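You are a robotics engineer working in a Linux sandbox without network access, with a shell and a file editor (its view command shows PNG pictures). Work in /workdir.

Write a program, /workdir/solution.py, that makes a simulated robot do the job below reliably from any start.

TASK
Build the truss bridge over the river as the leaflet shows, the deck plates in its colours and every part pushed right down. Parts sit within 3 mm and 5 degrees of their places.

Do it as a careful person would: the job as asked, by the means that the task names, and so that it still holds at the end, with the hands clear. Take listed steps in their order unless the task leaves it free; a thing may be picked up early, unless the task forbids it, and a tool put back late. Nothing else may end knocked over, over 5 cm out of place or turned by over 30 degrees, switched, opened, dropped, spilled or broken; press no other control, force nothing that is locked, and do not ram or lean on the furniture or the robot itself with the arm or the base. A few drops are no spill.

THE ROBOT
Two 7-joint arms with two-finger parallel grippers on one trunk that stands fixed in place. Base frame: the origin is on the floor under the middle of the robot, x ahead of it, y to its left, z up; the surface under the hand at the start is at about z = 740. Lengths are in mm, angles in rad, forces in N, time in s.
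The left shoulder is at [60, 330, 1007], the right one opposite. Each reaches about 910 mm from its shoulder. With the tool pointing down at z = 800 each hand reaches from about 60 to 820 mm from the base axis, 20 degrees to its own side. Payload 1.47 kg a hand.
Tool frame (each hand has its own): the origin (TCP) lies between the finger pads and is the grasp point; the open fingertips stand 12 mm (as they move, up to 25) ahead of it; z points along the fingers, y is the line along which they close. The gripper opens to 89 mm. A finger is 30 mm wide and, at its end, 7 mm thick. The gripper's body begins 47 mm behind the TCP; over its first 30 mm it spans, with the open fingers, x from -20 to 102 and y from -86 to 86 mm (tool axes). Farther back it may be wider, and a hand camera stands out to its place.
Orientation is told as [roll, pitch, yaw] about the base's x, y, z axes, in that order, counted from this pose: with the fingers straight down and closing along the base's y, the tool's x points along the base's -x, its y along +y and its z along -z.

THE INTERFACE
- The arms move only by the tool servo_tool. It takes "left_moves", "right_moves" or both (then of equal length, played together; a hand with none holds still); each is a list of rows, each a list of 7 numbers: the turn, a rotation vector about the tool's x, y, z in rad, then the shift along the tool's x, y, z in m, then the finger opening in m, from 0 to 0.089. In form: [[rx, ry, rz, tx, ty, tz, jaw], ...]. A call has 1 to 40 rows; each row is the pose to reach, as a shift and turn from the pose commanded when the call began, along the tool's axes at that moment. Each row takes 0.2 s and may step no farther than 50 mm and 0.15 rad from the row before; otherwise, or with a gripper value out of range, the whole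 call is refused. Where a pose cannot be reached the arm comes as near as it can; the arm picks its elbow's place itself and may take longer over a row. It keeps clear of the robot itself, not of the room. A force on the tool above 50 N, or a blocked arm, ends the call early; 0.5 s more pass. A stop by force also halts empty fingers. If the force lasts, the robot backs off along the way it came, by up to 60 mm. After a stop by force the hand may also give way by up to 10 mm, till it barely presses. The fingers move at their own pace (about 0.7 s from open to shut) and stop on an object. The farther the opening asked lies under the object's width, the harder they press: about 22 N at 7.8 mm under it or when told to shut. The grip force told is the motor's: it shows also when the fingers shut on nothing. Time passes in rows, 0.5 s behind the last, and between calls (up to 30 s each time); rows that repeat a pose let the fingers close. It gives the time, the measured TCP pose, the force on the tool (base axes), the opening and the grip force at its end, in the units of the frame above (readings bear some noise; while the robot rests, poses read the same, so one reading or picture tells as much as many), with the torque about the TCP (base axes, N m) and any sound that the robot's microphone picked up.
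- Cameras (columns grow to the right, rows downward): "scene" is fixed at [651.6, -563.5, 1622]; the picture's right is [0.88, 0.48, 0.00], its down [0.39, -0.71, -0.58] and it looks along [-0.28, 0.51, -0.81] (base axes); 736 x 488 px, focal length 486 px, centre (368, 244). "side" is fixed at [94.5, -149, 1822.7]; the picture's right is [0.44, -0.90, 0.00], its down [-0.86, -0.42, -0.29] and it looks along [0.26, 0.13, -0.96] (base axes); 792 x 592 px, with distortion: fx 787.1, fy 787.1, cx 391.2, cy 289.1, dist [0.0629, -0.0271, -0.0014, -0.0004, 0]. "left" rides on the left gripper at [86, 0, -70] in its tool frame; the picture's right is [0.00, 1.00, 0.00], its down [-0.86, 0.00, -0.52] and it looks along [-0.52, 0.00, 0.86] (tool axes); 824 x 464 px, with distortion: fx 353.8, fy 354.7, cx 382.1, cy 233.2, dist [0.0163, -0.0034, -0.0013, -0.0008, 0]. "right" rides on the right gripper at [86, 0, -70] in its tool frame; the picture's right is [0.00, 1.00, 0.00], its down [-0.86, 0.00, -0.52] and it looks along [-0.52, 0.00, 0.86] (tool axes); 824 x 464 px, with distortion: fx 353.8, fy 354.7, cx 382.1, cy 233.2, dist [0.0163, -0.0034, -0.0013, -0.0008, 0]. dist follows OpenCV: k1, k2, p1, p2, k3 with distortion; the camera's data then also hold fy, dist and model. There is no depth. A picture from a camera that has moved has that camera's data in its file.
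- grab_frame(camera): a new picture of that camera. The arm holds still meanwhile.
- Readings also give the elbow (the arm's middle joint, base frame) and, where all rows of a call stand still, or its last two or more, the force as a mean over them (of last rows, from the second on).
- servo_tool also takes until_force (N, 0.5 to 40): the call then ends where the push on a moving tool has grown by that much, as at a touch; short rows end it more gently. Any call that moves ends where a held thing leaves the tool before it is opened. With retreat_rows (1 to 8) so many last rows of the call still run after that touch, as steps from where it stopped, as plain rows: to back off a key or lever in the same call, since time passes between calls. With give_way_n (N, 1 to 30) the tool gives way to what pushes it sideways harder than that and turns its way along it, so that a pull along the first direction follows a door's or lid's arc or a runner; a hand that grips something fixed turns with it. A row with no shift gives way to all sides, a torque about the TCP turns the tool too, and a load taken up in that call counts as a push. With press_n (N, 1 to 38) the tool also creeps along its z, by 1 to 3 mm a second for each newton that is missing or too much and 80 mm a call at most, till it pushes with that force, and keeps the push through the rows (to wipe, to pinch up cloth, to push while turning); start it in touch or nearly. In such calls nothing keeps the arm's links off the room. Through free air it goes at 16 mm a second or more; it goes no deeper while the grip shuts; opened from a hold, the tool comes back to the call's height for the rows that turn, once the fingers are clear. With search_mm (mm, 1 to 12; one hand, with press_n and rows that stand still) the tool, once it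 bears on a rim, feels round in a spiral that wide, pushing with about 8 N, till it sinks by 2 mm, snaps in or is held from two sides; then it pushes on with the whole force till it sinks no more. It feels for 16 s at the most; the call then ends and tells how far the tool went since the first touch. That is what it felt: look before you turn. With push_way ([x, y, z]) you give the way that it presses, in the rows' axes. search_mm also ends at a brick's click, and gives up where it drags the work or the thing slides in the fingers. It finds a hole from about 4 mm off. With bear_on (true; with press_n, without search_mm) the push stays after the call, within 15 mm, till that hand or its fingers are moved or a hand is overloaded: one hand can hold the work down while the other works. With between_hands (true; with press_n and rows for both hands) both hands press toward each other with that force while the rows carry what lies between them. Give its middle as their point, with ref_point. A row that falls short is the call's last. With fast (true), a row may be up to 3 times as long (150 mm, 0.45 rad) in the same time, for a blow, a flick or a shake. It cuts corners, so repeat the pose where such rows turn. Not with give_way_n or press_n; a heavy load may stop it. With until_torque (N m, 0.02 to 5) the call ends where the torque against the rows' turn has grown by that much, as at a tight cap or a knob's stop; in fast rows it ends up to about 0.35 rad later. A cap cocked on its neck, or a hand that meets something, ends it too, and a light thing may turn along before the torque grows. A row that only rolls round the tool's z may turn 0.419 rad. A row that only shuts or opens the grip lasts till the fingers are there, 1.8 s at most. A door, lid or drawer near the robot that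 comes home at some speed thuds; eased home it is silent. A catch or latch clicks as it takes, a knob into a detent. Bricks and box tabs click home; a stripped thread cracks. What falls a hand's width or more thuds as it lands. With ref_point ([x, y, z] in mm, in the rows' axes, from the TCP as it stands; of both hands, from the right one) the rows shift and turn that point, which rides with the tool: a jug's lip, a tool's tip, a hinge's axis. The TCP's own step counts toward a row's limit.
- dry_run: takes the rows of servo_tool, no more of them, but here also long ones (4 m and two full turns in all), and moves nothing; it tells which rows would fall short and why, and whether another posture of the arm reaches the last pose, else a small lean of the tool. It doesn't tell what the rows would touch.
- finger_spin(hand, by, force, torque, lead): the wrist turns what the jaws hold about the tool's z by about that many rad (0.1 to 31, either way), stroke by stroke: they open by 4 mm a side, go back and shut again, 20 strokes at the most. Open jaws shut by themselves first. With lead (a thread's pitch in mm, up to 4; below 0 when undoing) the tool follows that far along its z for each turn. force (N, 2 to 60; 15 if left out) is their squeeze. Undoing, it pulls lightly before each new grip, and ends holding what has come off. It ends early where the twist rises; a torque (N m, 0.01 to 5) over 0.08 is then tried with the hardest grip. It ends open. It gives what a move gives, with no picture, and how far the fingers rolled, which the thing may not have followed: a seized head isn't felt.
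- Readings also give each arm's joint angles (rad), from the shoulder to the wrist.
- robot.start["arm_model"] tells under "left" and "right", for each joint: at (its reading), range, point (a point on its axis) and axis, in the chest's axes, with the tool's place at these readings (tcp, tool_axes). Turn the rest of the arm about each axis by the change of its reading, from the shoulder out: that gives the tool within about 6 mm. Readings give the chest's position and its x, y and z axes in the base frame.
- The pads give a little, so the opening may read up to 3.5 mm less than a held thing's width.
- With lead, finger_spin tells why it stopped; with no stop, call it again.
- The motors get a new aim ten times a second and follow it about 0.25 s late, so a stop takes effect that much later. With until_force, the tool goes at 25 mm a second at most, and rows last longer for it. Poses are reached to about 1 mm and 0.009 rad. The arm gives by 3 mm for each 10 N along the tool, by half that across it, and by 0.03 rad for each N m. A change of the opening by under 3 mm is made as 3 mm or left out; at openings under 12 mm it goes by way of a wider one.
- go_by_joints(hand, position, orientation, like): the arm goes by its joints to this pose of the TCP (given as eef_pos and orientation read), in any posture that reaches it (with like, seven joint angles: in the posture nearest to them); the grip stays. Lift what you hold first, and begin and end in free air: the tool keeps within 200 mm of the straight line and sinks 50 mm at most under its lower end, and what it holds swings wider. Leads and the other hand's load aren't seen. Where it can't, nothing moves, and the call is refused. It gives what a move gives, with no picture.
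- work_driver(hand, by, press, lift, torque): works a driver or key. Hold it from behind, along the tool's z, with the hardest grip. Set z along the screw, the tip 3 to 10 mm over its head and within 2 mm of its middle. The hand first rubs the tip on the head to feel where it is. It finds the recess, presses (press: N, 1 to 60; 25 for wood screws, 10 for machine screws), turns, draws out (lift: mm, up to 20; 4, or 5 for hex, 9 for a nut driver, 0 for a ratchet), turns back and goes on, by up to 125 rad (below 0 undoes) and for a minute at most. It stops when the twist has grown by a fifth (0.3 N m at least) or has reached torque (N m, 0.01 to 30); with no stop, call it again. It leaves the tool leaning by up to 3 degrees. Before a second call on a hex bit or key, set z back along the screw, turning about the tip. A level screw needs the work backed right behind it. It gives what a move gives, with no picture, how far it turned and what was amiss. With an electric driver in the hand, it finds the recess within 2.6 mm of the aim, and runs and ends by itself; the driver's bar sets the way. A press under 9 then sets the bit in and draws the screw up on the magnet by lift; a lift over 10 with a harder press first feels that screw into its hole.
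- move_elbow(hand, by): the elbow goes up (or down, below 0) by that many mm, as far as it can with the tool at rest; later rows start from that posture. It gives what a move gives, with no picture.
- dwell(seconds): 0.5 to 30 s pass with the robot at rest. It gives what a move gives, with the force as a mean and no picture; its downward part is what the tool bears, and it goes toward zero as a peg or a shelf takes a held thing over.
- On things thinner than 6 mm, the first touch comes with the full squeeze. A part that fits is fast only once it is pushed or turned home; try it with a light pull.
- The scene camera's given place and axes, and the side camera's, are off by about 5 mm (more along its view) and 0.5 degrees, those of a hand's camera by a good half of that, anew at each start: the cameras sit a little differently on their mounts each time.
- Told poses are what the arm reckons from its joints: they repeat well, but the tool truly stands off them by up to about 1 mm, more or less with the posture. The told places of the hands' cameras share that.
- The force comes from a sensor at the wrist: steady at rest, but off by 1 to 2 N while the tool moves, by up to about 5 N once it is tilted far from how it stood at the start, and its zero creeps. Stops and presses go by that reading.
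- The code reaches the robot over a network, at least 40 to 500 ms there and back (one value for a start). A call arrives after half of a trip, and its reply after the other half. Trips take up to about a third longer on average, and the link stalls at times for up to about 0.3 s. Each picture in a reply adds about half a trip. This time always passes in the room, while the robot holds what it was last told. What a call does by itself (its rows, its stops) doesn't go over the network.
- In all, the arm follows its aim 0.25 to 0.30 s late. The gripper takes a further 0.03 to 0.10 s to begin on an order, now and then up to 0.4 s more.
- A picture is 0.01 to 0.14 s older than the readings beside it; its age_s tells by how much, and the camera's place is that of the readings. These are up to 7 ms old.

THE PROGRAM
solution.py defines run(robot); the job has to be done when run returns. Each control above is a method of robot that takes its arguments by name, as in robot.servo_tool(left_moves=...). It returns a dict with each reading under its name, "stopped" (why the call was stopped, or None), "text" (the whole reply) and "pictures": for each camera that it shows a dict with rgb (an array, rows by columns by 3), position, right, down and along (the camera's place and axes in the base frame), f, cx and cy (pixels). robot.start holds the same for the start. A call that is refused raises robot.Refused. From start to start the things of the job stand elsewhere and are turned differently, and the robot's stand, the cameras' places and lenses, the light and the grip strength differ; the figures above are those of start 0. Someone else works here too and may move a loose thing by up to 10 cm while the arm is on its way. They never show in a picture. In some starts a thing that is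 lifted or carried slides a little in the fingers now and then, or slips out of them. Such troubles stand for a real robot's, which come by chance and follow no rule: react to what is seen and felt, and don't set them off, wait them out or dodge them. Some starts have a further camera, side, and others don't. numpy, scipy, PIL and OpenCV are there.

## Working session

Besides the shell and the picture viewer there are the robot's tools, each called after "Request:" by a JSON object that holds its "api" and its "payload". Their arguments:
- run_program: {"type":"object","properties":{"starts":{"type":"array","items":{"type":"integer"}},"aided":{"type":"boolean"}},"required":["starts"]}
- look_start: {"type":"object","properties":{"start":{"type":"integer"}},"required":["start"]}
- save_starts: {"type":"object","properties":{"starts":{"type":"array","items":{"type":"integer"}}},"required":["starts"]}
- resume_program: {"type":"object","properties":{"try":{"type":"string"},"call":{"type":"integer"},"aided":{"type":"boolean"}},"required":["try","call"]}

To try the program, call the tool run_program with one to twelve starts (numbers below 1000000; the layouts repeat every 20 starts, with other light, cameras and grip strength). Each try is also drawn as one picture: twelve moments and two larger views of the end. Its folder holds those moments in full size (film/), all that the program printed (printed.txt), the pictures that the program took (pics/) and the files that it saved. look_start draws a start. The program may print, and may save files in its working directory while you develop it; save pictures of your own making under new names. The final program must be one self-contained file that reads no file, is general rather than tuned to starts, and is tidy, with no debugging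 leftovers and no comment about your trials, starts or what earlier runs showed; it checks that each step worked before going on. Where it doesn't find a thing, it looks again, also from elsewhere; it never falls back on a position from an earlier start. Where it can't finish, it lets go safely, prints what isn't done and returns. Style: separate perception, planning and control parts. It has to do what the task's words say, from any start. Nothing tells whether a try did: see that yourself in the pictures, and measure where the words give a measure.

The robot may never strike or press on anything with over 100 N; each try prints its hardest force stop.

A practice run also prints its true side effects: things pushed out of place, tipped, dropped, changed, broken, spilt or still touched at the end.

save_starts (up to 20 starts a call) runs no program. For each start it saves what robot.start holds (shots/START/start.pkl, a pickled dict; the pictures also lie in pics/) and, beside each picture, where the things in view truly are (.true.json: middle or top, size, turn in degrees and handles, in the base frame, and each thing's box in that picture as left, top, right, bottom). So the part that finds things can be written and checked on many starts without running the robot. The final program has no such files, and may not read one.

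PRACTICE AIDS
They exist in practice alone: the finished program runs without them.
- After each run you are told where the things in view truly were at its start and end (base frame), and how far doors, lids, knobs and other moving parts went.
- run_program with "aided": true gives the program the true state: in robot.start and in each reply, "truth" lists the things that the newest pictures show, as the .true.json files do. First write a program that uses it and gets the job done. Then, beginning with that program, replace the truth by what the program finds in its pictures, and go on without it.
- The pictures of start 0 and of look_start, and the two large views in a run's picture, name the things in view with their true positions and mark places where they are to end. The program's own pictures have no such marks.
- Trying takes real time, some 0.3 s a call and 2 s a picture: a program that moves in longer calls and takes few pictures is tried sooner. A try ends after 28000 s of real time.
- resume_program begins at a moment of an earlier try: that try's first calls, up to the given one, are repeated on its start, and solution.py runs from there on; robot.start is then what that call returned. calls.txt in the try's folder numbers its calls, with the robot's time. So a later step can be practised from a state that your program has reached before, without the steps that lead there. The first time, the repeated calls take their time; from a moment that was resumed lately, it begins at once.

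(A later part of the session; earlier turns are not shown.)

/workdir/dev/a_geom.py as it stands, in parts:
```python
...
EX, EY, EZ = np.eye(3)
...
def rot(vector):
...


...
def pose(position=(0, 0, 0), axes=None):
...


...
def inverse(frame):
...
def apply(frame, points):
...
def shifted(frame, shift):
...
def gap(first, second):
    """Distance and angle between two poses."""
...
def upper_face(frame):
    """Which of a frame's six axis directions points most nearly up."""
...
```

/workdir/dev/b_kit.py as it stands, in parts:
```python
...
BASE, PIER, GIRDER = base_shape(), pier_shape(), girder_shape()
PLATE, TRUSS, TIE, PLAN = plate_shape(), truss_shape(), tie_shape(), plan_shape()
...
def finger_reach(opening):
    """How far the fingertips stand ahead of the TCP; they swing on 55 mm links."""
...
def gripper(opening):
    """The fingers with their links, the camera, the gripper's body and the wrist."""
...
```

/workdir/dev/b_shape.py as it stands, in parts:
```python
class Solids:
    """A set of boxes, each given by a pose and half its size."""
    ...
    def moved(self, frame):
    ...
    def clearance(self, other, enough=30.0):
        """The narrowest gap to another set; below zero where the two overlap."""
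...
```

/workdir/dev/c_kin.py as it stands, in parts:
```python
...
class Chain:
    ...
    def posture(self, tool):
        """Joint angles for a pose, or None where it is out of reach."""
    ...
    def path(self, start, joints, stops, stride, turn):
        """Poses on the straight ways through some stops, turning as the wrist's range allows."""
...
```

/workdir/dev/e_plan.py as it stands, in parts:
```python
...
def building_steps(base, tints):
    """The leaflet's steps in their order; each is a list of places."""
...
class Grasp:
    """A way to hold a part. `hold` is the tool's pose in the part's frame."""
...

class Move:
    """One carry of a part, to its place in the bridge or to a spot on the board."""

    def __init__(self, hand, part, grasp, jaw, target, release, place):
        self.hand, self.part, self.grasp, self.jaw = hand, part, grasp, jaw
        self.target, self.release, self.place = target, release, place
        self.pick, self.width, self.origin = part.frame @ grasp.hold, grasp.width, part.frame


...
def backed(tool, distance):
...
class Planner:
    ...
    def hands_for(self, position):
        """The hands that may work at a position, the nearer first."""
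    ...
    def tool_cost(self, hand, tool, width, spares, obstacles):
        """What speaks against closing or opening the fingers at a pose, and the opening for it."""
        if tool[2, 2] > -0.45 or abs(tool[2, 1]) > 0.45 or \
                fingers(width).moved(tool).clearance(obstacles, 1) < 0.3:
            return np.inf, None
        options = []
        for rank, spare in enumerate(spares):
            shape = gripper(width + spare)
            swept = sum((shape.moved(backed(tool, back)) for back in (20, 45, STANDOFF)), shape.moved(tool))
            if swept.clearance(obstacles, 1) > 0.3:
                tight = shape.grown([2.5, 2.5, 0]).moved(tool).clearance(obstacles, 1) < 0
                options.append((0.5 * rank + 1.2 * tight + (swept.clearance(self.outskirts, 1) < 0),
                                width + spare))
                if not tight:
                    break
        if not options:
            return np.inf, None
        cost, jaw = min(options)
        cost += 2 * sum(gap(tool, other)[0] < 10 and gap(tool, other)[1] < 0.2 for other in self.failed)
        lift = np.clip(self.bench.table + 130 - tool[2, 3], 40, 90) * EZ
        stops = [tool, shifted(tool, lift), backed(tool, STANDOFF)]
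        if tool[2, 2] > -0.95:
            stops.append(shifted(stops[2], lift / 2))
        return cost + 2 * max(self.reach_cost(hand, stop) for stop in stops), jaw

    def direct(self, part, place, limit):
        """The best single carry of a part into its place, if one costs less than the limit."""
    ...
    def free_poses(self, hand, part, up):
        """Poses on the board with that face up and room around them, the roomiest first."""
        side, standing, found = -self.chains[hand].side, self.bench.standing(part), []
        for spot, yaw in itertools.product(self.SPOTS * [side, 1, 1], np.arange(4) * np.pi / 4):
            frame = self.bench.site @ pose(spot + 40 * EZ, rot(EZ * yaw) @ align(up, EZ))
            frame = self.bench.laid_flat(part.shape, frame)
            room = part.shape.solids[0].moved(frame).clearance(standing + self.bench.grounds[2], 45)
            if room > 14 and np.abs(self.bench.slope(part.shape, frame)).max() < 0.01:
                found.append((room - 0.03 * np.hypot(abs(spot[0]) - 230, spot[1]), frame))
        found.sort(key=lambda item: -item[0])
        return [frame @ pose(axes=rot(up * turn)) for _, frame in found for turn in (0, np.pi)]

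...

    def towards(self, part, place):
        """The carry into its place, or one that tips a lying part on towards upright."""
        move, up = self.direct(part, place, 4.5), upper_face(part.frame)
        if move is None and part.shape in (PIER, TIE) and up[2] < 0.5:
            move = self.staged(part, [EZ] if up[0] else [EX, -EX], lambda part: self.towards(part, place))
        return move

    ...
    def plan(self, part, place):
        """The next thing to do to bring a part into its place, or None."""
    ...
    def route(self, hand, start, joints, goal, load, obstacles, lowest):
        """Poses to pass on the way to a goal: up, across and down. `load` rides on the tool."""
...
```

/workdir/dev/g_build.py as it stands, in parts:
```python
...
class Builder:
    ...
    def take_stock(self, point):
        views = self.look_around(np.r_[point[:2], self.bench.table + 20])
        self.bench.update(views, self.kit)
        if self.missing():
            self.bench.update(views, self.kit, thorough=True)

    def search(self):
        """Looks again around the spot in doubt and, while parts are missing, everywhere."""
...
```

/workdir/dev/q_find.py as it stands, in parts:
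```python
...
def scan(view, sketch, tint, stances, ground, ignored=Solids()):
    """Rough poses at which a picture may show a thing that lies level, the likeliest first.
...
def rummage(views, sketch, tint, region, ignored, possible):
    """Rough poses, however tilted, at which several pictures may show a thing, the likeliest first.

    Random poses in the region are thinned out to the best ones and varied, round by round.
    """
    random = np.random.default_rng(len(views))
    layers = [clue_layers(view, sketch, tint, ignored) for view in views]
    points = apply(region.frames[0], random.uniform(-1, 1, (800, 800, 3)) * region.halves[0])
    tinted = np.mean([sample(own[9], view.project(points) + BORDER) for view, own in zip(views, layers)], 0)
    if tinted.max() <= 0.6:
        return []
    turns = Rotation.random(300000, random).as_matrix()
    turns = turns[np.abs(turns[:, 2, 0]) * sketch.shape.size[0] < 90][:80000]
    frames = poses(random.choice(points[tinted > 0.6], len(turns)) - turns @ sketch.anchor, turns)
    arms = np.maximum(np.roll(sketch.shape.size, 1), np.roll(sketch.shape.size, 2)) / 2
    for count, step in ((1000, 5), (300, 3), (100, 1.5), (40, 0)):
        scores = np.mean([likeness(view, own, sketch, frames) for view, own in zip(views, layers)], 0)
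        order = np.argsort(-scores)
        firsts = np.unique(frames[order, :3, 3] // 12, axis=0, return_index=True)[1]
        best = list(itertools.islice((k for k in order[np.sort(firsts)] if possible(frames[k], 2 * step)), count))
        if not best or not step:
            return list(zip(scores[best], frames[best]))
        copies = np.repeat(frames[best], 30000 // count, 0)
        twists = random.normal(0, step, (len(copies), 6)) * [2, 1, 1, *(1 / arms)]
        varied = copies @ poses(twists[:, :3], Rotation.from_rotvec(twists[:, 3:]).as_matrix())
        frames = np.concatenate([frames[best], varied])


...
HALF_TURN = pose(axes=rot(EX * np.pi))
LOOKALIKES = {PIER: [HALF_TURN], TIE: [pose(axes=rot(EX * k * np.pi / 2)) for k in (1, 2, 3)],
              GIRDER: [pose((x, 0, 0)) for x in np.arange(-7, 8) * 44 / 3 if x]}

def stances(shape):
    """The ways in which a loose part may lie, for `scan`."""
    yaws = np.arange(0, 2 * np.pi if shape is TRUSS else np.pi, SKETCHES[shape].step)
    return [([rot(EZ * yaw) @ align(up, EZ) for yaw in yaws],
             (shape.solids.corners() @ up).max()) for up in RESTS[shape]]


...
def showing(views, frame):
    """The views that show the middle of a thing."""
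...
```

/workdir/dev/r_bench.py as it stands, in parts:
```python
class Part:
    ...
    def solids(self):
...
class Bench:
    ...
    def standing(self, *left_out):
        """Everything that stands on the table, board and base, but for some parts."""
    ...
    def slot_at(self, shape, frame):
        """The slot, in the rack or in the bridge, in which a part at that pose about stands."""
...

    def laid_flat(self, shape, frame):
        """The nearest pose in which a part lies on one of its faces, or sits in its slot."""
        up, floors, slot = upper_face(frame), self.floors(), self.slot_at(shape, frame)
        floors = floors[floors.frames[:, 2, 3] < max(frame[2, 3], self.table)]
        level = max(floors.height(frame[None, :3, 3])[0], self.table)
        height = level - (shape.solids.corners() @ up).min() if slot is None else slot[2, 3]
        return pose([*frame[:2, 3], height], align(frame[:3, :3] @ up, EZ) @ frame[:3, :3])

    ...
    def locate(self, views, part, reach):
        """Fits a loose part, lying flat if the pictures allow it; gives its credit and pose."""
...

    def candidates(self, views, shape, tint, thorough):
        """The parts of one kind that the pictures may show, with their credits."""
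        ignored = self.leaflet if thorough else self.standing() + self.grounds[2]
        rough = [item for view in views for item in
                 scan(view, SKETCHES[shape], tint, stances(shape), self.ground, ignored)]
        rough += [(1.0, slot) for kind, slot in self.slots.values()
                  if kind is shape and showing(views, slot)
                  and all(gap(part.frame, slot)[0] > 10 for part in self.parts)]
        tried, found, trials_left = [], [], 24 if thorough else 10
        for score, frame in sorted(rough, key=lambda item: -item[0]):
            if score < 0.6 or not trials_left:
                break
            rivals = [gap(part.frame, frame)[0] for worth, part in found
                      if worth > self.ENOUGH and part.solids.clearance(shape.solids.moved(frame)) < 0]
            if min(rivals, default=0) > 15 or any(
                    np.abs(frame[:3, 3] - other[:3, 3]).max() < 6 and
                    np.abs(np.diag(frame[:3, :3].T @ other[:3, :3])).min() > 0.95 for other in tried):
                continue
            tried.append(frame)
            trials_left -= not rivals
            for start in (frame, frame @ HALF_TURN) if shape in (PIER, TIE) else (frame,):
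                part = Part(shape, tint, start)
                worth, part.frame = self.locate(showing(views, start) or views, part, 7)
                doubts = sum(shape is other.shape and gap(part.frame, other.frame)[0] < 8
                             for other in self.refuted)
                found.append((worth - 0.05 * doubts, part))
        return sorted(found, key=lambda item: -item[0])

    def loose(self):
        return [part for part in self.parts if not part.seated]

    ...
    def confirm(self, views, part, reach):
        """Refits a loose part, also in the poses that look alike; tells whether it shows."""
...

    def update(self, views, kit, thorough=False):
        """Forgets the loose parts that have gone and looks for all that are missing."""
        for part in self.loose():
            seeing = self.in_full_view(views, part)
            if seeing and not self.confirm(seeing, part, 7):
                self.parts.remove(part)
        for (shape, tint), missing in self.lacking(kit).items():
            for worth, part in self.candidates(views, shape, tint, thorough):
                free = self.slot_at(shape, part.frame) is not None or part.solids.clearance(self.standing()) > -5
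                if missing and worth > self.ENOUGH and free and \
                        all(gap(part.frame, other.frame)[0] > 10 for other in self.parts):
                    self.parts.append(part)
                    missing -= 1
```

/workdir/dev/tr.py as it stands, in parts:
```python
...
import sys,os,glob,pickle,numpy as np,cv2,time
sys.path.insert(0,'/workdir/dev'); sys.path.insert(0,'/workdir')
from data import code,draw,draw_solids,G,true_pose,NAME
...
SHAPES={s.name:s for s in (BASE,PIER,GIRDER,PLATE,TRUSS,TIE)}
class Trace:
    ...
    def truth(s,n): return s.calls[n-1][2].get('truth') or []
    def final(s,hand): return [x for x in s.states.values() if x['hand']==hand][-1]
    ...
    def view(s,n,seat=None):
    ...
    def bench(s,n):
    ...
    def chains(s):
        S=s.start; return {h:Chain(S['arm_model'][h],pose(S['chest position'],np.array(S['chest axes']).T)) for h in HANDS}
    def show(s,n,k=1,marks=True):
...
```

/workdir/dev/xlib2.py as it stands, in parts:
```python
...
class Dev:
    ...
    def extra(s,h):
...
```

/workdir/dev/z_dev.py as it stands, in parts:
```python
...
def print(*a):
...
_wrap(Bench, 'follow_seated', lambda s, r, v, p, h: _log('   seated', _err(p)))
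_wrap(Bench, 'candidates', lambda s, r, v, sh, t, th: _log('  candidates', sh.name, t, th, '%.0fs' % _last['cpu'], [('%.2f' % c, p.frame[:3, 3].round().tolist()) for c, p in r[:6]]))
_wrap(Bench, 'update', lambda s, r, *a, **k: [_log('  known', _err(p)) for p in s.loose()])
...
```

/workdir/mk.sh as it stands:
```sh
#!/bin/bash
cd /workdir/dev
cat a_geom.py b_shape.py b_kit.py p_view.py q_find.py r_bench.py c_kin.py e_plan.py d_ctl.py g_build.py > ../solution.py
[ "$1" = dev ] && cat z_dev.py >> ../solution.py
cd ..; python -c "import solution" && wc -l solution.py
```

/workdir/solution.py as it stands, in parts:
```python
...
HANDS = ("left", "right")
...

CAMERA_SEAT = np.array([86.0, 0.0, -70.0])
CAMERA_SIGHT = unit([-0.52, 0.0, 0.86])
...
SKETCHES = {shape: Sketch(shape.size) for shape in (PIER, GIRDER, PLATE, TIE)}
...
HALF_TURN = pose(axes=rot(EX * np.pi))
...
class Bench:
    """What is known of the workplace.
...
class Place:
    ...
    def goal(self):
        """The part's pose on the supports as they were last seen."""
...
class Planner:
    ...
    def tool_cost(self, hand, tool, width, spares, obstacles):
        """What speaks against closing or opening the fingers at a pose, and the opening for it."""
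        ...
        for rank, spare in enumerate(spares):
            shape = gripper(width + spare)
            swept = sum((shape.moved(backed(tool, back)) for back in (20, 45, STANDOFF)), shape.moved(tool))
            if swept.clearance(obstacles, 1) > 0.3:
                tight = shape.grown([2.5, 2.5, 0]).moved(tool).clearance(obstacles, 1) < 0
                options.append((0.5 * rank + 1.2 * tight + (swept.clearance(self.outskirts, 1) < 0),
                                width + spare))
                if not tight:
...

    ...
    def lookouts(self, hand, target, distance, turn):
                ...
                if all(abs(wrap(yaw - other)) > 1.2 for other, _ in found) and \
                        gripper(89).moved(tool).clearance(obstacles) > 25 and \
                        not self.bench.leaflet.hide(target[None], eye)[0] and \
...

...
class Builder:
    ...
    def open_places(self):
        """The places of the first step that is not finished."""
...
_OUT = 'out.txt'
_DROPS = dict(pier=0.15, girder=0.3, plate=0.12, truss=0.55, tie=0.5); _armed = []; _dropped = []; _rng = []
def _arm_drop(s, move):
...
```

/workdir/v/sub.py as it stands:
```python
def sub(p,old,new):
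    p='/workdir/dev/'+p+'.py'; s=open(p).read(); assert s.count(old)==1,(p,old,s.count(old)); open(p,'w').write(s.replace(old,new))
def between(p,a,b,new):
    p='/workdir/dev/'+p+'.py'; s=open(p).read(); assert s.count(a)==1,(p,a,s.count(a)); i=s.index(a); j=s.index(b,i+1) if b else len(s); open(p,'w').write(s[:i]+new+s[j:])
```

View /workdir/v/a.png

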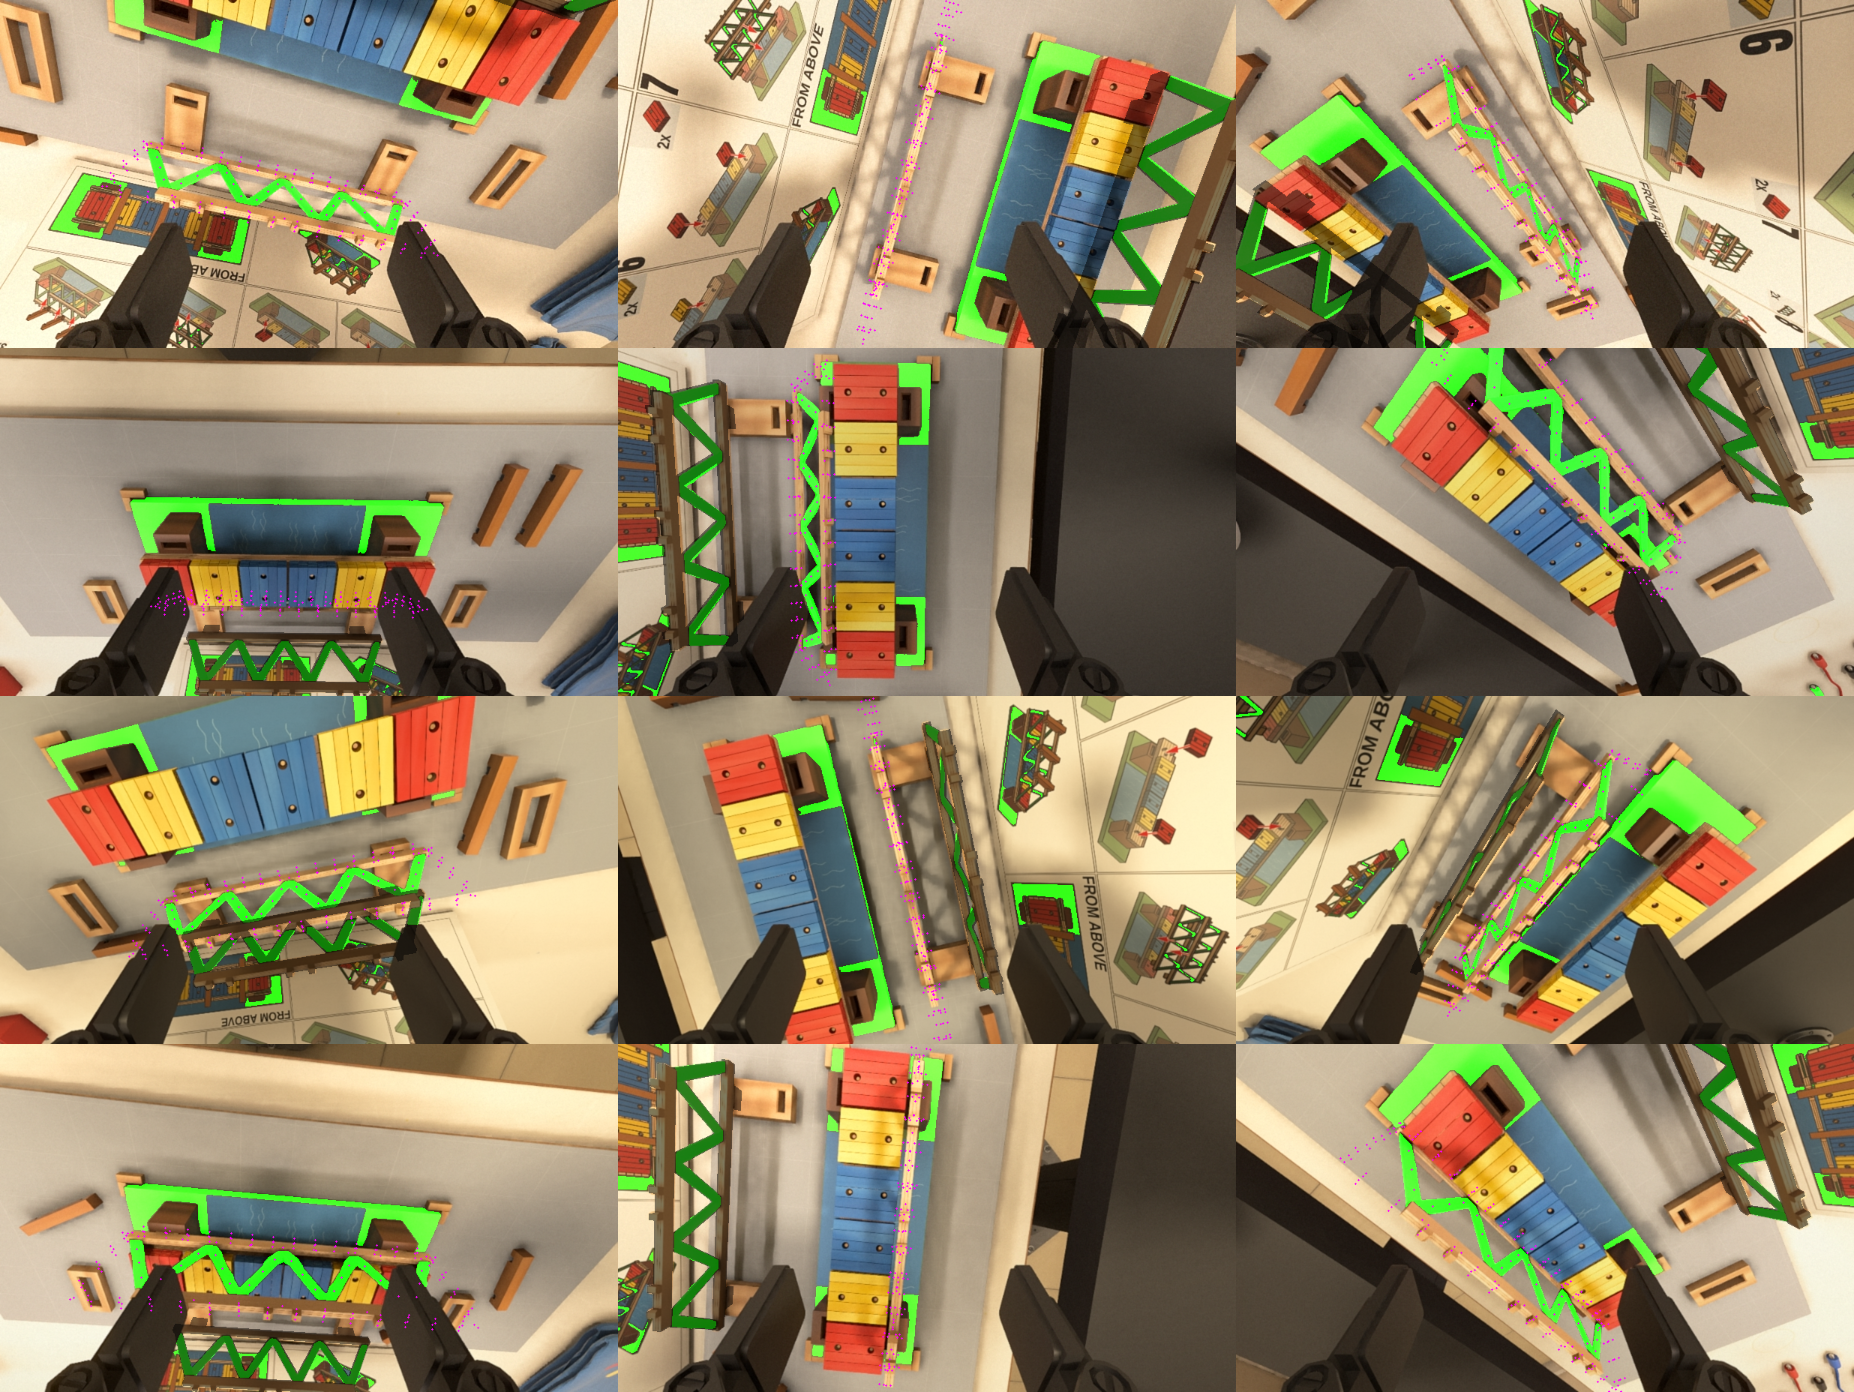

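```bash
cd /workdir && export OMP_NUM_THREADS=1 OPENBLAS_NUM_THREADS=1 && python - <<'E'
import sys; sys.path.insert(0,'v')
from sub import *
between('q_find','LOOKALIKES = ','def stances','''TWINS = {PIER: [HALF_TURN], TIE: [HALF_TURN], TRUSS: [pose((x, 0, 0)) @ HALF_TURN for x in (-32, 32)]}
LOOKALIKES = {**TWINS, TIE: [pose(axes=rot(EX * k * np.pi / 2)) for k in (1, 2, 3)],
              GIRDER: [pose((x, 0, 0)) for x in np.arange(-7, 8) * 44 / 3 if x]}


''')
sub('q_find','''            return list(zip(scores[best], frames[best]))''','''            return list(frames[best])''')
sub('q_find','((1000, 5), (300, 3), (100, 1.5), (40, 0))','((1000, 5), (300, 3), (100, 1.5), (12, 0))')
between('r_bench','    def candidates(self','    def loose(self)','''    def rough_poses(self, views, shape, tint, spot):
        """Where the pictures may show a part, the likeliest first.

        Around a spot, if one is given, it may also lean on other parts or lie on them.
        """
        def possible(frame, slack):
            return -6 - slack < shape.solids.moved(frame).clearance(obstacles, 9 + slack) < 9 + slack

        obstacles, ignored = self.obstacles(), self.standing() + self.grounds[2]
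        rough = [slot for kind, slot in self.slots.values() if kind is shape and showing(views, slot)
                 and all(gap(part.frame, slot)[0] > 10 for part in self.parts)]
        if spot is not None:
            region, ignored = Solids(pose([*spot[:2], self.table + 80]), (180, 180, 80)), self.leaflet
            known = sum((part.solids for part in self.parts if part.shape in (shape, TRUSS)), Solids())
            rough += rummage(views, SKETCHES[shape], tint, region, known, possible)
        level = [item for view in views for item in
                 scan(view, SKETCHES[shape], tint, stances(shape), self.ground, ignored)]
        return rough + [frame for score, frame in sorted(level, key=lambda item: -item[0]) if score > 0.6]

    def candidates(self, views, shape, tint, spot):
        """The parts of one kind that the pictures may show, with their credits."""
        tried, found, trials_left = [], [], 10 if spot is None else 32
        for frame in self.rough_poses(views, shape, tint, spot):
            if not trials_left:
                break
            rivals = [gap(part.frame, frame)[0] for worth, part in found
                      if worth > self.ENOUGH and part.solids.clearance(shape.solids.moved(frame)) < 0]
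            if min(rivals, default=0) > 15 or any(
                    np.abs(frame[:3, 3] - other[:3, 3]).max() < 6 and
                    np.abs(np.diag(frame[:3, :3].T @ other[:3, :3])).min() > 0.95 for other in tried):
                continue
            tried.append(frame)
            trials_left -= not rivals
            for twin in [pose(), *TWINS.get(shape, [])]:
                part = Part(shape, tint, frame @ twin)
                worth, part.frame = self.locate(showing(views, frame) or views, part, 7)
                doubts = sum(shape is other.shape and gap(part.frame, other.frame)[0] < 8
                             for other in self.refuted)
                found.append((worth - 0.05 * doubts, part))
        return sorted(found, key=lambda item: -item[0])

''')
sub('r_bench','def update(self, views, kit, thorough=False):','def update(self, views, kit, spot=None):')
sub('r_bench','self.candidates(views, shape, tint, thorough)','self.candidates(views, shape, tint, spot)')
sub('g_build','self.bench.update(views, self.kit, thorough=True)','self.bench.update(views, self.kit, point)')
sub('z_dev',"sh.name, t, th, '%.0fs'","sh.name, t, th is not None, '%.0fs'")
E
cat > v/k4.py <<'E'
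import sys,re; sys.path.insert(0,'dev')
from tr import *
def cases(lo='012',hi='999'):
    out=[]
    for d in sorted(glob.glob('runs/0[0-9][0-9]_start*/trace.pkl')):
        run=d.split('/')[1]
        if run in('013_start210',) or not lo<run<hi: continue
        L=open(f'runs/{run}/out.txt').read().split('\n')
        for l in L:
            m=re.search(r'Move (\w+) (\w+) (\w+) at',l)
            if m: tint,part=m.group(2),m.group(3)
            if 'left the tool' in l and 'STOP' in l: out.append((run,int(l.split()[1][1:]),part,tint))
    return out
if __name__=='__main__':
 last=None
 for run,n,part,tint in cases()[int(sys.argv[1])::2]:
    if len(sys.argv)>2 and part not in sys.argv[2:]: continue
    if run!=last: T=Trace(run); last=run
    N=[m for m in T.states if m>n][:3]; b=T.bench(N[-1]); views=[T.view(m) for m in N]; sh=SHAPES[part]
    name,kw,r=T.calls[n-1]; p=np.array(r[('left' if 'left_moves' in kw else 'right')+'_eef_pos'])
    tr=[np.array(c) for c in {tuple(t['centre']) for m in N for t in T.truth(m) if part in t['name']} if all(np.linalg.norm(q.frame[:3,3]-c)>9 for q in b.parts)]
    tr.sort(key=lambda c:np.linalg.norm(c-p))
    t0=time.time(); R=b.candidates(views,sh,tint,p); t1=time.time()
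    res=[(w,min([np.linalg.norm(q.frame[:3,3]-t) for t in tr],default=99)) for w,q in R]
    good=[x for x in res if x[1]<6.5]; bad=[x for x in res if x[1]>=6.5]; fmt=lambda x:'%.2f(e%.0f)'%x
    print(run[-3:],n,part,'%.0fs'%(t1-t0),tr and apply(inverse(b.site),tr[0]).round(),'good',good and fmt(max(good)),'bad',bad and fmt(max(bad)),flush=True)
E
python v/k4.py 0 truss tie girder > v/o0.txt 2>&1 & python v/k4.py 1 truss tie girder > v/o1.txt 2>&1; wait; sort -k3,3 v/o0.txt v/o1.txt
```

```text
125 90 girder 17s [ -20. -139.   -2.] good 0.67(e2) bad 0.38(e15)
200 105 girder 16s [  -0. -101.    2.] good 0.81(e4) bad 0.16(e113)
201 90 girder 17s [   2. -105.    2.] good 0.86(e4) bad 0.16(e116)
212 91 girder 16s [ -2. -94.   9.] good 0.76(e4) bad 0.41(e7)
213 96 girder 19s [-1.  0. 56.] good 0.83(e5) bad 0.00(e88)
218 93 girder 17s [  -2. -110.    6.] good 0.77(e3) bad 0.47(e7)
115 399 tie 21s [-283.  157.    3.] good 0.76(e2) bad 0.69(e300)
203 321 tie 24s [112.  79.  -1.] good 0.75(e1) bad 0.45(e146)
203 337 tie 20s [-218.  -50.    1.] good 0.80(e1) bad 0.70(e198)
204 318 tie 18s [-254.  -65.   -1.] good 0.81(e0) bad 0.42(e9)
204 355 tie 20s [198. -87.  -1.] good 0.81(e1) bad 0.71(e329)
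205 354 tie 22s [-192.   82.    1.] good 0.81(e1) bad 0.53(e224)
205 411 tie 20s [] good [] bad 0.49(e99)
208 343 tie 25s [-52.   3. 130.] good 0.60(e1) bad 0.70(e146)
208 359 tie 25s [-72. -11. 133.] good 0.73(e1) bad 0.83(e124)
213 318 tie 22s [-186.  -40.    1.] good 0.75(e0) bad 0.57(e194)
213 335 tie 22s [-186.  -39.    1.] good 0.76(e0) bad 0.69(e366)
217 277 tie 22s [-207.  -90.    1.] good 0.74(e1) bad 0.45(e9)
217 296 tie 21s [-250.  -74.   -1.] good 0.66(e2) bad 0.60(e224)
218 432 tie 22s [-152.  127.    8.] good 0.78(e0) bad 0.64(e236)
218 447 tie 25s [-159.   76.   -1.] good 0.80(e1) bad 0.74(e182)
200 325 truss 40s [  0. 153.  40.] good 0.74(e4) bad 0.54(e31)
201 283 truss 28s [   5. -125.   -5.] good 0.68(e4) bad 0.49(e33)
202 271 truss 30s [-5. 62. 30.] good 0.60(e3) bad 0.49(e32)
203 247 truss 38s [ -1. 103.  40.] good 0.81(e3) bad 0.59(e33)
204 237 truss 48s [ -1. 103.  40.] good 0.71(e4) bad 0.56(e33)
205 301 truss 37s [  0. 103.  40.] good 0.83(e3) bad 0.58(e33)
208 296 truss 49s [] good [] bad 0.24(e99)
218 348 truss 41s [  2. -30.  81.] good 0.76(e4) bad 0.49(e32)
```

```bash
cd /workdir && export OMP_NUM_THREADS=1 OPENBLAS_NUM_THREADS=1 && cat > v/k6.py <<'E'
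import sys,re; sys.path.insert(0,'dev'); sys.path.insert(0,'v')
from tr import *
from k4 import cases
last=None
for run,n,part,tint in cases()[int(sys.argv[1])::int(sys.argv[2])]:
    if run!=last: T=Trace(run); last=run
    N=[m for m in T.states if m>n][:3]; b=T.bench(N[-1]); views=[T.view(m) for m in N]
    name,kw,r=T.calls[n-1]; p=np.array(r[('left' if 'left_moves' in kw else 'right')+'_eef_pos']); out=[]
    for sh,t in ((TIE,'wood'),(PIER,'wood'),(PLATE,'yellow')):
        tr=[np.array(t_['centre']) for m in N for t_ in T.truth(m) if sh.name in t_['name']]
        R=[(w,q) for w,q in b.candidates(views,sh,t,p) if min([np.linalg.norm(q.frame[:3,3]-c) for c in tr],default=99)>20 and q.solids.clearance(b.standing())>-5 and all(gap(q.frame,o.frame)[0]>10 for o in b.parts)]
        if R and R[0][0]>0.47: out.append('%s %.2f %s'%(sh.name,R[0][0],apply(inverse(b.site),R[0][1].frame[:3,3]).round()))
    print(run[-3:],n,part,out,flush=True)
E
(python v/k6.py 0 1 > v/o6.txt 2>&1 &) ; sleep 1; cat runs/013_start201/calls.txt | sed -n 280,292p | cut -c1-120
```

```text
280 513.0 s servo_tool
281 513.2 s grab_frame
282 515.5 s servo_tool
283 518.2 s servo_tool
284 519.7 s servo_tool
285 524.5 s servo_tool
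286 528.2 s servo_tool
287 528.3 s grab_frame
288 531.7 s servo_tool
289 531.8 s grab_frame
290 536.3 s servo_tool
291 536.4 s grab_frame
292 548.0 s servo_tool
```

```bash
cd /workdir && export OMP_NUM_THREADS=1 OPENBLAS_NUM_THREADS=1 && python - <<'E'
import sys; sys.path.insert(0,'v')
from sub import *
sub('e_plan','''class Move:
''','''def strut_grasps(face):
    """Grasps of a truss by a diagonal, from one face. They slant so that the hand can both
    take it up lying and hold it upright."""
    found = []
    for strut, pitch, depth in itertools.product(TRUSS.solids.frames[2:6], (0.85, 0.7, 1.0), (8, 4.5, 2.2)):
        upward = strut[:3, 0] * np.sign(strut[2, 0])
        approach = -np.cos(pitch) * face - np.sin(pitch) * upward
        across = np.sin(pitch) * face - np.cos(pitch) * upward
        tip = pose(strut[:3, 3] - depth * face + 15 * across,
                   np.array([across, np.cross(approach, across), approach]).T)
        cost = 4 / depth + 2 * abs(pitch - 0.85) + 0.01 * abs(strut[0, 3])
        found.append(Grasp(backed(tip, finger_reach(7)), 9.0, cost))
    return sorted(found, key=lambda grasp: grasp.cost)


class Move:
''')
sub('e_plan','abs(tool[2, 1]) > 0.45 or','abs(tool[2, 1]) > 0.8 or')
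sub('e_plan','''        cost, jaw = min(options)
''','''        cost, jaw = min(options)
        cost += 3 * max(0, abs(tool[2, 1]) - 0.3)
''')
sub('e_plan','room = part.shape.solids[0].moved(frame).clearance(','room = Solids(frame, part.shape.size / 2).clearance(')
sub('e_plan','''    def towards(self, part, place):
        """The carry into its place, or one that tips a lying part on towards upright."""
        move, up = self.direct(part, place, 4.5), upper_face(part.frame)
''','''    def righted(self, part):
        """The best carry of a fallen truss into a free slot, or None."""
        obstacles, options = self.bench.obstacles(part), []
        slots = [slot @ pose(axes=rot(EZ * turn)) for slot in self.bench.free_slots(TRUSS) for turn in (0, np.pi)]
        for hand, grasp in itertools.product(self.hands_for(part.frame[:3, 3]),
                                             strut_grasps(EY if part.frame[2, 1] > 0 else -EY)):
            cost, jaw = self.tool_cost(hand, part.frame @ grasp.hold, grasp.width, (12, 7), obstacles)
            for slot in slots if np.isfinite(cost) else ():
                end_cost, release = self.tool_cost(hand, slot @ grasp.hold, grasp.width, (12,), obstacles)
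                options.append((grasp.cost + cost + end_cost, Move(hand, part, grasp, jaw, slot, release, None)))
        cost, move = min(options, key=lambda option: option[0], default=(np.inf, None))
        return move if np.isfinite(cost) else None

    def towards(self, part, place):
        """The carry into its place, or one that tips a lying part on towards upright."""
        move, up = self.direct(part, place, 4.5), upper_face(part.frame)
        if move is None and part.shape is TRUSS and self.bench.slot_at(TRUSS, part.frame) is None:
            move = self.righted(part)
''')
sub('r_bench','''    def laid_flat(self''','''    def free_slots(self, shape):
        return [slot for kind, slot in self.slots.values()
                if kind is shape and all(gap(part.frame, slot)[0] > 10 for part in self.parts)]

    def laid_flat(self''')
sub('r_bench','''        rough = [slot for kind, slot in self.slots.values() if kind is shape and showing(views, slot)
                 and all(gap(part.frame, slot)[0] > 10 for part in self.parts)]
''','''        rough = [slot for slot in self.free_slots(shape) if showing(views, slot)]
''')
E
cat > v/k7.py <<'E'
import sys; sys.path.insert(0,'dev')
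from tr import *
def setup(run,n):
    T=Trace(run); b=T.bench(n); P=Planner(b,T.chains()); steps=building_steps(Part(BASE,None,b.site),['red','yellow','blue','blue','yellow','red'])
    for pl in sum(steps,[]):
        for p in b.parts:
            if p.seated and p.shape is pl.shape and gap(p.frame,b.site@pl.nominal)[0]<8: pl.part=p
    places=next(filter(None,([pl for pl in st if pl.part is None] for st in steps)))
    return T,b,P,places
def tell(b,m):
    loc=lambda f:apply(inverse(b.site),f[:3,3]).round()
    if m is None: return 'NONE'
    if isinstance(m,Drag): return 'DRAG %s %s'%(m.part.shape.name,m.shift.round())
    e=m.target@m.grasp.hold
    return '%s %s w%.0f+%.0f c%.2f hold %s pick z%s -> %s tilt %.0f z%s %s'%(m.hand,m.part.shape.name,m.width,m.jaw-m.width,m.grasp.cost,m.grasp.hold[:3,3].round(),m.pick[:3,2],loc(m.target),np.degrees(np.arccos(np.clip(m.target[2,2],-1,1))),e[:3,2],m.place and 'PLACE')
def play(b,P,part,place):
    for k in range(5):
        t0=time.time(); m=P.plan(part,place); r=''
        if isinstance(m,Move):
            load=gripper(m.width)+m.part.shape.solids.moved(inverse(m.grasp.hold))
            r=P.route(m.hand,shifted(m.pick,30*EZ),P.chains[m.hand].posture(m.pick),shifted(m.target@m.grasp.hold,30*EZ),load,b.obstacles(m.part),50); r='NOROUTE' if r is None else ''
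        print('   %.0fs'%(time.time()-t0),tell(b,m),r,flush=True)
        if m is None or getattr(m,'place',None): return m is not None
        m.part.frame=shifted(m.part.frame,m.shift) if isinstance(m,Drag) else m.target
if __name__=='__main__':
  for run,n in (('013_start201',291),('013_start202',281)):
    T,b,P,places=setup(run,n); N=[m for m in T.states if m<=n][-3:]
    tr=[t for m in N for t in T.truth(m) if 'truss' in t['name'] and t['tilt']>20][0]
    f=pose(tr['centre'],b.site[:3,:3]@rot(EX*np.radians(tr['tilt'] if '202' in run else -tr['tilt'])))@pose((0,0,3.5))
    part=Part(TRUSS,'wood',f); b.parts.append(part); print(run,b.confirm([T.view(m) for m in N],part,7),inverse(b.site)@part.frame, part.solids.clearance(b.obstacles(part)))
    play(b,P,part,places[0])
E
python v/k7.py; cat v/o6.txt
```

```text
013_start201 True [[   1.      0.      0.04    4.85]
 [  -0.04    0.05    1.   -121.38]
 [  -0.     -1.      0.05   -5.22]
 [   0.      0.      0.      1.  ]] 0.16797249516438573
   1s right truss w75+18 c4.04 hold [-32. -17.   0.] pick z[ 0.05 -0.   -1.  ] -> [460. -20. -15.] tilt 90 z[-0.  0. -1.] None 
   1s right truss w9+12 c2.28 hold [ 18. -26.   4.] pick z[-0.32 -0.56 -0.76] -> [  1. -31.  84.] tilt 0 z[ 0.76  0.32 -0.56] None 
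   0s left truss w6+18 c1.04 hold [ 0.  0. 43.] pick z[ 0.  0. -1.] -> [  1. -31.  84.] tilt 0 z[ 0.  0. -1.] PLACE 
013_start202 True [[ 1.   -0.    0.   -5.41]
 [ 0.    0.77 -0.64 59.13]
 [-0.    0.64  0.77 31.83]
 [ 0.    0.    0.    1.  ]] -1.3755664746664502
   5s left truss w9+12 c0.96 hold [-22.  18.  11.] pick z[ 0.05 -0.42 -0.91] -> [ -0. -30.  84.] tilt 0 z[ 0.54  0.42 -0.73] None 
   0s left truss w6+18 c1.04 hold [ 0.  0. 43.] pick z[ 0.  0. -1.] -> [ -0. -30.  84.] tilt 0 z[ 0.  0. -1.] PLACE 
114 44 pier ['tie 0.67 [  0. 114.  -2.]']
```

```bash
cd /workdir && export OMP_NUM_THREADS=1 OPENBLAS_NUM_THREADS=1 && python - <<'E'
import sys; sys.path.insert(0,'v')
from sub import *
sub('e_plan','''            shape = gripper(width + spare)
''','''            jaw = min(width + spare, WIDEST)
            shape = gripper(jaw)
''')
sub('e_plan','''                options.append((0.5 * rank + 1.2 * tight + (swept.clearance(self.outskirts, 1) < 0),
                                width + spare))''','''                options.append((0.5 * rank + 1.2 * tight + (swept.clearance(self.outskirts, 1) < 0), jaw))''')
sub('b_kit','CAMERA_SEAT =','WIDEST = 89.0\nCAMERA_SEAT =')
for f in ('e_plan','d_ctl','g_build'):
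    p=f'dev/{f}.py'; s=open(p).read(); s=s.replace('89.0','WIDEST').replace('gripper(89)','gripper(WIDEST)').replace('0, 89)','0, WIDEST)'); open(p,'w').write(s)
sub('z_dev',"_DROPS = dict(pier=0.15, girder=0.3, plate=0.12, truss=0.55, tie=0.5)","_DROPS = {}")
E
grep -n "WIDEST\|89" dev/[a-r]_*.py | cut -c1-150
cat > v/res.py <<'E'
# res.py run call [extra.py]: builds solution.py that resumes with the state of a trace at the last picture up to `call`
import sys,os,base64,subprocess; sys.path.insert(0,'/workdir/dev')
from tr import *
T=Trace(sys.argv[1]); n=max(m for m in T.states if m<=int(sys.argv[2])); x=T.states[n]
start={k:v for k,v in T.start.items() if k in('arm_model','chest position','chest axes')}
parts=list(x['parts'])
if x['held']: parts.pop(x['held'][0])
state=dict(start=start,seat={h:T.final(h)['seat'] for h in HANDS},cast={h:T.final(h)['cast'] for h in HANDS},site=x['site'],leaflet=x['leaflet'],parts=parts,hand=x['hand'])
subprocess.run(['./mk.sh','dev'],cwd='/workdir')
open('/workdir/solution.py','a').write('''
import base64 as _b64
_S = _pk.loads(_b64.b64decode(%r))
_init = Builder.__init__
def _resumed(s, robot):
    pic = dict(right=[0, 1, 0], down=[1, 0, 0], along=[0, 0, -1], position=[0, 0, 0])
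    robot.start = {**_S['start'], **robot.start, 'pictures': {h: pic for h in HANDS}}
    _init(s, robot)
def _prepare(s):
    for h, a in s.arms.items(): a.seat, a.cast = _S['seat'][h], _S['cast'][h]
    s.arm = s.arms[_S['hand']]; b = s.bench = Bench(_S['site']); b.leaflet = Solids(*_S['leaflet']); b.parts = []
    s.planner = Planner(b, {h: a.chain for h, a in s.arms.items()})
    s.steps = building_steps(Part(BASE, None, b.site), ['red', 'yellow', 'blue', 'blue', 'yellow', 'red'])
    s.kit = sorted(((p.shape, p.tint) for st in s.steps for p in st), key=lambda k: (PLATE, TRUSS, GIRDER, PIER, TIE).index(k[0]))
    for name, tint, f, seated in _S['parts']:
        p = Part(globals()[name.upper()], tint, f); p.seated = seated; b.parts.append(p)
        for pl in sum(s.steps, []):
            if seated and pl.shape is p.shape and gap(f, b.site @ pl.nominal)[0] < 8: pl.part = p
    b.slots.update({pl: (pl.shape, pl.goal()) for pl in s.open_places()})
    s.doubt = s.arm.pose[:3, 3]
Builder.__init__, Builder.prepare = _resumed, _prepare
''' % base64.b64encode(pickle.dumps(state)).decode() + (open(sys.argv[3]).read() if len(sys.argv)>3 else ''))
E
cat > v/x_truss.py <<'E'
_open = Builder.open_places
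def _few(s):
    p = _open(s)
    return p if p and p[0].shape is TRUSS and p[0].nominal[1, 3] < 0 else []
Builder.open_places = _few; Builder.MOST_SETBACKS = 4
E
python v/res.py 013_start201 283 v/x_truss.py; python -c "import solution"; cat v/o6.txt
```

```text
dev/b_kit.py:94:WIDEST = 89.0
dev/d_ctl.py:21:        self.aim, self.jaw = self.pose, min(self.opening, WIDEST)
dev/d_ctl.py:93:        self.jaw = float(np.clip(jaw, 0, WIDEST))
dev/e_plan.py:192:            jaw = min(width + spare, WIDEST)
dev/e_plan.py:382:                        gripper(WIDEST).moved(tool).clearance(obstacles) > 25 and \
dev/g_build.py:57:                arm.jaw = WIDEST
dev/g_build.py:74:        arm.jaw = WIDEST
dev/g_build.py:143:                self.work_with(hand).jaw = WIDEST
2147 solution.py
114 44 pier ['tie 0.67 [  0. 114.  -2.]']
115 64 pier []
```

Request:
{"api": "resume_program", "payload": {"try": "013_start201", "call": 283, "aided": true}}

```text
start 201: the program ran to its end; ended at 627 s after 50 calls; force stops 0; side effects: none; picture: runs/014_start201/film.png
truly, at the start (base frame, mm): bridge pier middle [374.0, 345.0, 780.0], turned -176.0 degrees; bridge pier middle [282.0, -210.0, 780.0], turned 149.0 degrees; pegged girder middle [269.0, 10.0, 760.0], turned -90.0 degrees; deck plate middle [429.0, -379.0, 753.0], turned 115.0 degrees; deck plate middle [305.0, 345.0, 756.0], turned -90.0 degrees; deck plate middle [443.0, 342.0, 756.0], turned -151.0 degrees; deck plate middle [560.0, -305.0, 753.0], turned -126.0 degrees; deck plate middle [337.0, -334.0, 756.0], turned 59.0 degrees; deck plate middle [586.0, 287.0, 745.0], turned 70.0 degrees; side truss middle [473.0, 10.0, 798.0], turned -90.0 degrees; side truss middle [523.0,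 10.0, 798.0], turned -90.0 degrees; notched tie middle [346.0, 237.0, 759.0], turned 107.0 degrees; notched tie middle [320.0, 277.0, 759.0], turned -90.0 degrees; notched tie middle [370.0, -221.0, 759.0], turned 38.0 degrees; bridge leaflet middle [673.0, -5.0, 873.0], turned -88.0 degrees; red plug middle [496.0, -519.0, 747.0], turned -1.0 degrees
truly, at the end (base frame, mm): bridge pier middle [371.0, 114.0, 785.0], turned 90.0 degrees; bridge pier middle [370.0, -96.0, 785.0], turned 90.0 degrees; pegged girder middle [371.0, 10.0, 814.0], turned 90.0 degrees; deck plate middle [371.0, -100.0, 820.0], turned -90.0 degrees; deck plate middle [372.0, 76.0, 820.0], turned 90.0 degrees; deck plate middle [372.0, 31.0, 820.0], turned 90.0 degrees; deck plate middle [371.0, -12.0, 820.0], turned 90.0 degrees; deck plate middle [371.0, -56.0, 820.0], turned -90.0 degrees; deck plate middle [372.0, 120.0, 820.0], turned 90.0 degrees; side truss middle [355.0, -446.0, 743.0], turned 180.0 degrees; side truss middle [339.0, 9.0, 839.0], turned -90.0 degrees; notched tie middle [346.0, 237.0, 759.0], turned 107.0 degrees; notched tie middle [320.0, 277.0, 759.0], turned -90.0 degrees; notched tie middle [370.0, -221.0, 759.0], turned 38.0 degrees; red plug middle [496.0, -519.0, 747.0], turned -1.0 degrees; green plug middle [466.0, -619.0, 747.0], turned -1.0 degrees
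520 The truss is no longer where it was.
626 Not done:
```

```bash
cd /workdir; cat runs/014_start201/out.txt | grep -v " known " | cut -c1-200; cat v/o6.txt; ps aux | grep k6 | head -2
```

```text
   0.0 #0 Move left wood truss at [473.2  10.7 797.8] tilt 0.0 pick [473.2  10.7 844.4] [0.0, 0.0, -1.0] jaw 24 the truss at (0, -31) on the base
 520.4 #2   confirm False 0.19 wood truss at [473.2  10.7 797.8] tilt 0.0 | err [-49.8   0.7  -0.2] truetilt 0
 520.4 #2 PRINT The truss is no longer where it was.
 530.4 #6    elbow [-0.59, 0.61, 1.55, 2.02, -0.67, 1.19, -1.79] [-0.42, 0.22, 1.23, 2.05, -0.24, 1.02, -2.09]
 538.3 #10   confirm True 0.65 wood truss at [523.7  11.5 797.8] tilt 0.0 | err [ 0.7  1.5 -0.2] truetilt 0
 538.3 #10   confirm True 0.82 wood tie at [ 370.6 -220.2  758.8] tilt 0.0 | err [ 0.6  0.8 -0.2] truetilt 0
 538.3 #10   confirm True 0.78 wood tie at [346.  236.9 758.8] tilt 0.0 | err [-0.  -0.1 -0.2] truetilt 0
 538.3 #10   candidates truss wood False 5s [('0.66', [249.0, 6.0, 753.0]), ('0.59', [250.0, 38.0, 752.0]), ('0.48', [248.0, -26.0, 753.0]), ('0.30', [251.0, 72.0, 754.0]), ('0.28', [251.0, 40.0, 753.
 538.3 #10 Move right wood truss at [245.6   5.7 752.4] tilt 87.1 | err [ 0.6 -0.3 -0.6] truetilt 88 pick [249.3  38.1 769.5] [0.05, -0.0, -1.0] jaw 89 None
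 554.9 #13   confirm True 0.64 wood truss at [245.    5.  752.1] tilt 87.7 | err [ 0.  -1.  -0.9] truetilt 88
 561.6 #17   follow True 0.60 wood truss at [245.2   4.8 752.2] tilt 87.6 | err [ 0.2 -1.2 -0.8] truetilt 87
 565.2 #18   picked 75.2 28.0 to [ 349.9 -449.6  742.8]
 571.2 #20   follow False 0.44 wood truss at [ 349.  -445.9  774.4] tilt 90.0 | err [-4.   0.1  1.4] truetilt 91
 577.4 #22   lowered -0.5 F [-0.1, -0.1, 0.7] off [-0.4 -0.1 -0.5] [-0.   0.1 -0.3]
 582.1 #27   confirm True 0.58 wood truss at [ 354.4 -445.5  742.8] tilt 90.0 | err [-0.6  0.5 -0.2] truetilt 90
 582.1 #27 Move left wood truss at [523.7  11.5 797.8] tilt 0.0 | err [ 0.7  1.5 -0.2] truetilt 0 pick [523.7  11.5 844.4] [0.0, -0.0, -1.0] jaw 24 the truss at (0, -31) on the base
 593.8 #31   confirm True 0.72 wood truss at [523.3  10.6 797.8] tilt 0.0 | err [ 0.3  0.6 -0.2] truetilt 0
 600.1 #35   follow True 0.79 wood truss at [523.3  11.1 797.9] tilt 0.2 | err [ 0.3  1.1 -0.1] truetilt 0
 602.4 #36   picked 6.0 27.4 to [339.3   9.9 842.2]
 605.7 #38   follow True 0.79 wood truss at [338.7  10.  868. ] tilt 0.2 | err [ 0.7  0.  -0. ] truetilt 0
 605.7 #38    seated wood pier at [370.  114.7 784.8] tilt 0.0 | err [-1.   0.7 -0.2] truetilt 0
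 605.7 #38    seated wood pier at [370.9 -95.2 784.9] tilt 0.0 | err [ 0.9 -0.2 -0.1] truetilt 0
 610.6 #40   lowered 0.3 F [0.3, 1.4, 0.7] off [ 0.3 -0.2  0.3] [-0.2 -0.2 -0.3]
 611.8 #41   pressed {} [ 0.9 -0.4 -0.2] F [-1.8, 4.0, 11.4]
 611.8 #42   follow True 0.79 wood truss at [340.8  10.  839.2] tilt 0.6 | err [0.8 1.  0.2] truetilt 1
 611.8 #42   seats True [[2.2, 0.4, 1.4], [0.8, 0.5, -0.6]]
 617.8 #47   follow True 0.73 wood truss at [340.    9.5 839.8] tilt 0.3 | err [1.  0.5 0.8] truetilt 0
 617.8 #47   seats True [[1.2, -0.2, 1.4], [0.1, -0.2, 0.5]]
 617.8 #47    seated wood truss at [340.    9.5 839.7] tilt 0.1 | err [1.  0.5 0.7] truetilt 0
 619.6 #48    elbow [0.09, -0.44, 0.8, 2.33, 0.34, 1.15, 2.27] [0.44, -0.34, 0.51, 2.33, 0.18, 1.11, 2.4]
 626.5 #50 PRINT Not done: the truss at (0, 31) on the base, the tie at (-75, 0) on the base, the tie at (75, 0) on the base, the tie at (0, 0) on the base
 626.5 #50 cpu 18
114 44 pier ['tie 0.67 [  0. 114.  -2.]']
115 64 pier []
115 399 tie ['tie 0.69 [-24.   6.  13.]']
119 43 pier []
125 90 girder []
200 71 pier ['tie 0.78 [ 14. 180.  -1.]']
200 105 girder ['tie 0.54 [-22. 178.   1.]']
200 139 plate []
200 325 truss ['plate 0.59 [-51. -40.  12.]']
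201 90 girder ['tie 0.53 [-51. 117.   5.]']
201 205 plate []
201 219 plate ['tie 0.52 [-13. 103.   1.]']
201 283 truss []
202 113 plate ['tie 0.51 [-27.  14.  15.]']
202 193 plate []
202 271 truss ['tie 0.52 [35. 31. 16.]']
203 247 truss ['plate 0.69 [-56.  -3.  27.]']
203 321 tie []
203 337 tie ['tie 0.70 [-28.   4.  15.]']
204 237 truss []
204 318 tie []
204 355 tie ['tie 0.71 [-131.  -80.   -1.]']
205 51 pier []
205 182 plate ['tie 0.67 [22. -2. 20.]']
agent     6978  0.0  0.0   4320  2696 ?        S    09:53   0:00 grep k6
```

```bash
cd /workdir && export OMP_NUM_THREADS=1 OPENBLAS_NUM_THREADS=1 && cat > v/x_truss.py <<'E'
_open = Builder.open_places
def _few(s):
    p = _open(s)
    return p if p and p[0].shape is TRUSS else []
Builder.open_places = _few; Builder.MOST_SETBACKS = 4
E
cat runs/014_start201/calls.txt | sed -n '1,3p;330,340p'; python - <<'E'
import sys; sys.path.insert(0,'dev')
from tr import *
T=Trace('014_start201'); print(list(T.states), [os.path.basename(f) for f in T.files][:20], len(T.files))
E
```

```text
1 1.9 s go_by_joints
2 4.5 s go_by_joints
3 4.6 s grab_frame
330 617.9 s grab_frame
331 619.6 s move_elbow
332 625.3 s servo_tool
333 626.5 s servo_tool
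[2, 5, 8, 10, 13, 17, 20, 25, 27, 31, 35, 38, 42, 45, 47] ['324_left.png', '327_left.png', '331_left.png', '333_left.png', '336_right.png', '340_right.png', '344_right.png', '349_right.png', '351_right.png', '356_left.png', '360_left.png', '363_left.png', '367_left.png', '370_left.png', '372_left.png'] 15
```

```bash
cd /workdir && export OMP_NUM_THREADS=1 OPENBLAS_NUM_THREADS=1 && cat > v/x_truss.py <<'E'
_open = Builder.open_places
def _few(s):
    p = _open(s)
    return p if p and p[0].shape is TRUSS and p[0].nominal[1, 3] < 0 else []
Builder.open_places = _few; Builder.MOST_SETBACKS = 3
_plan = Planner.plan
Planner.plan = lambda s, part, place: None if np.abs(apply(inverse(s.bench.site), part.frame[:3, 3]) - [0, 153, 43]).max() < 8 else _plan(s, part, place)
E
python v/res.py 014_start201 27 v/x_truss.py
```

```text
2147 solution.py
```

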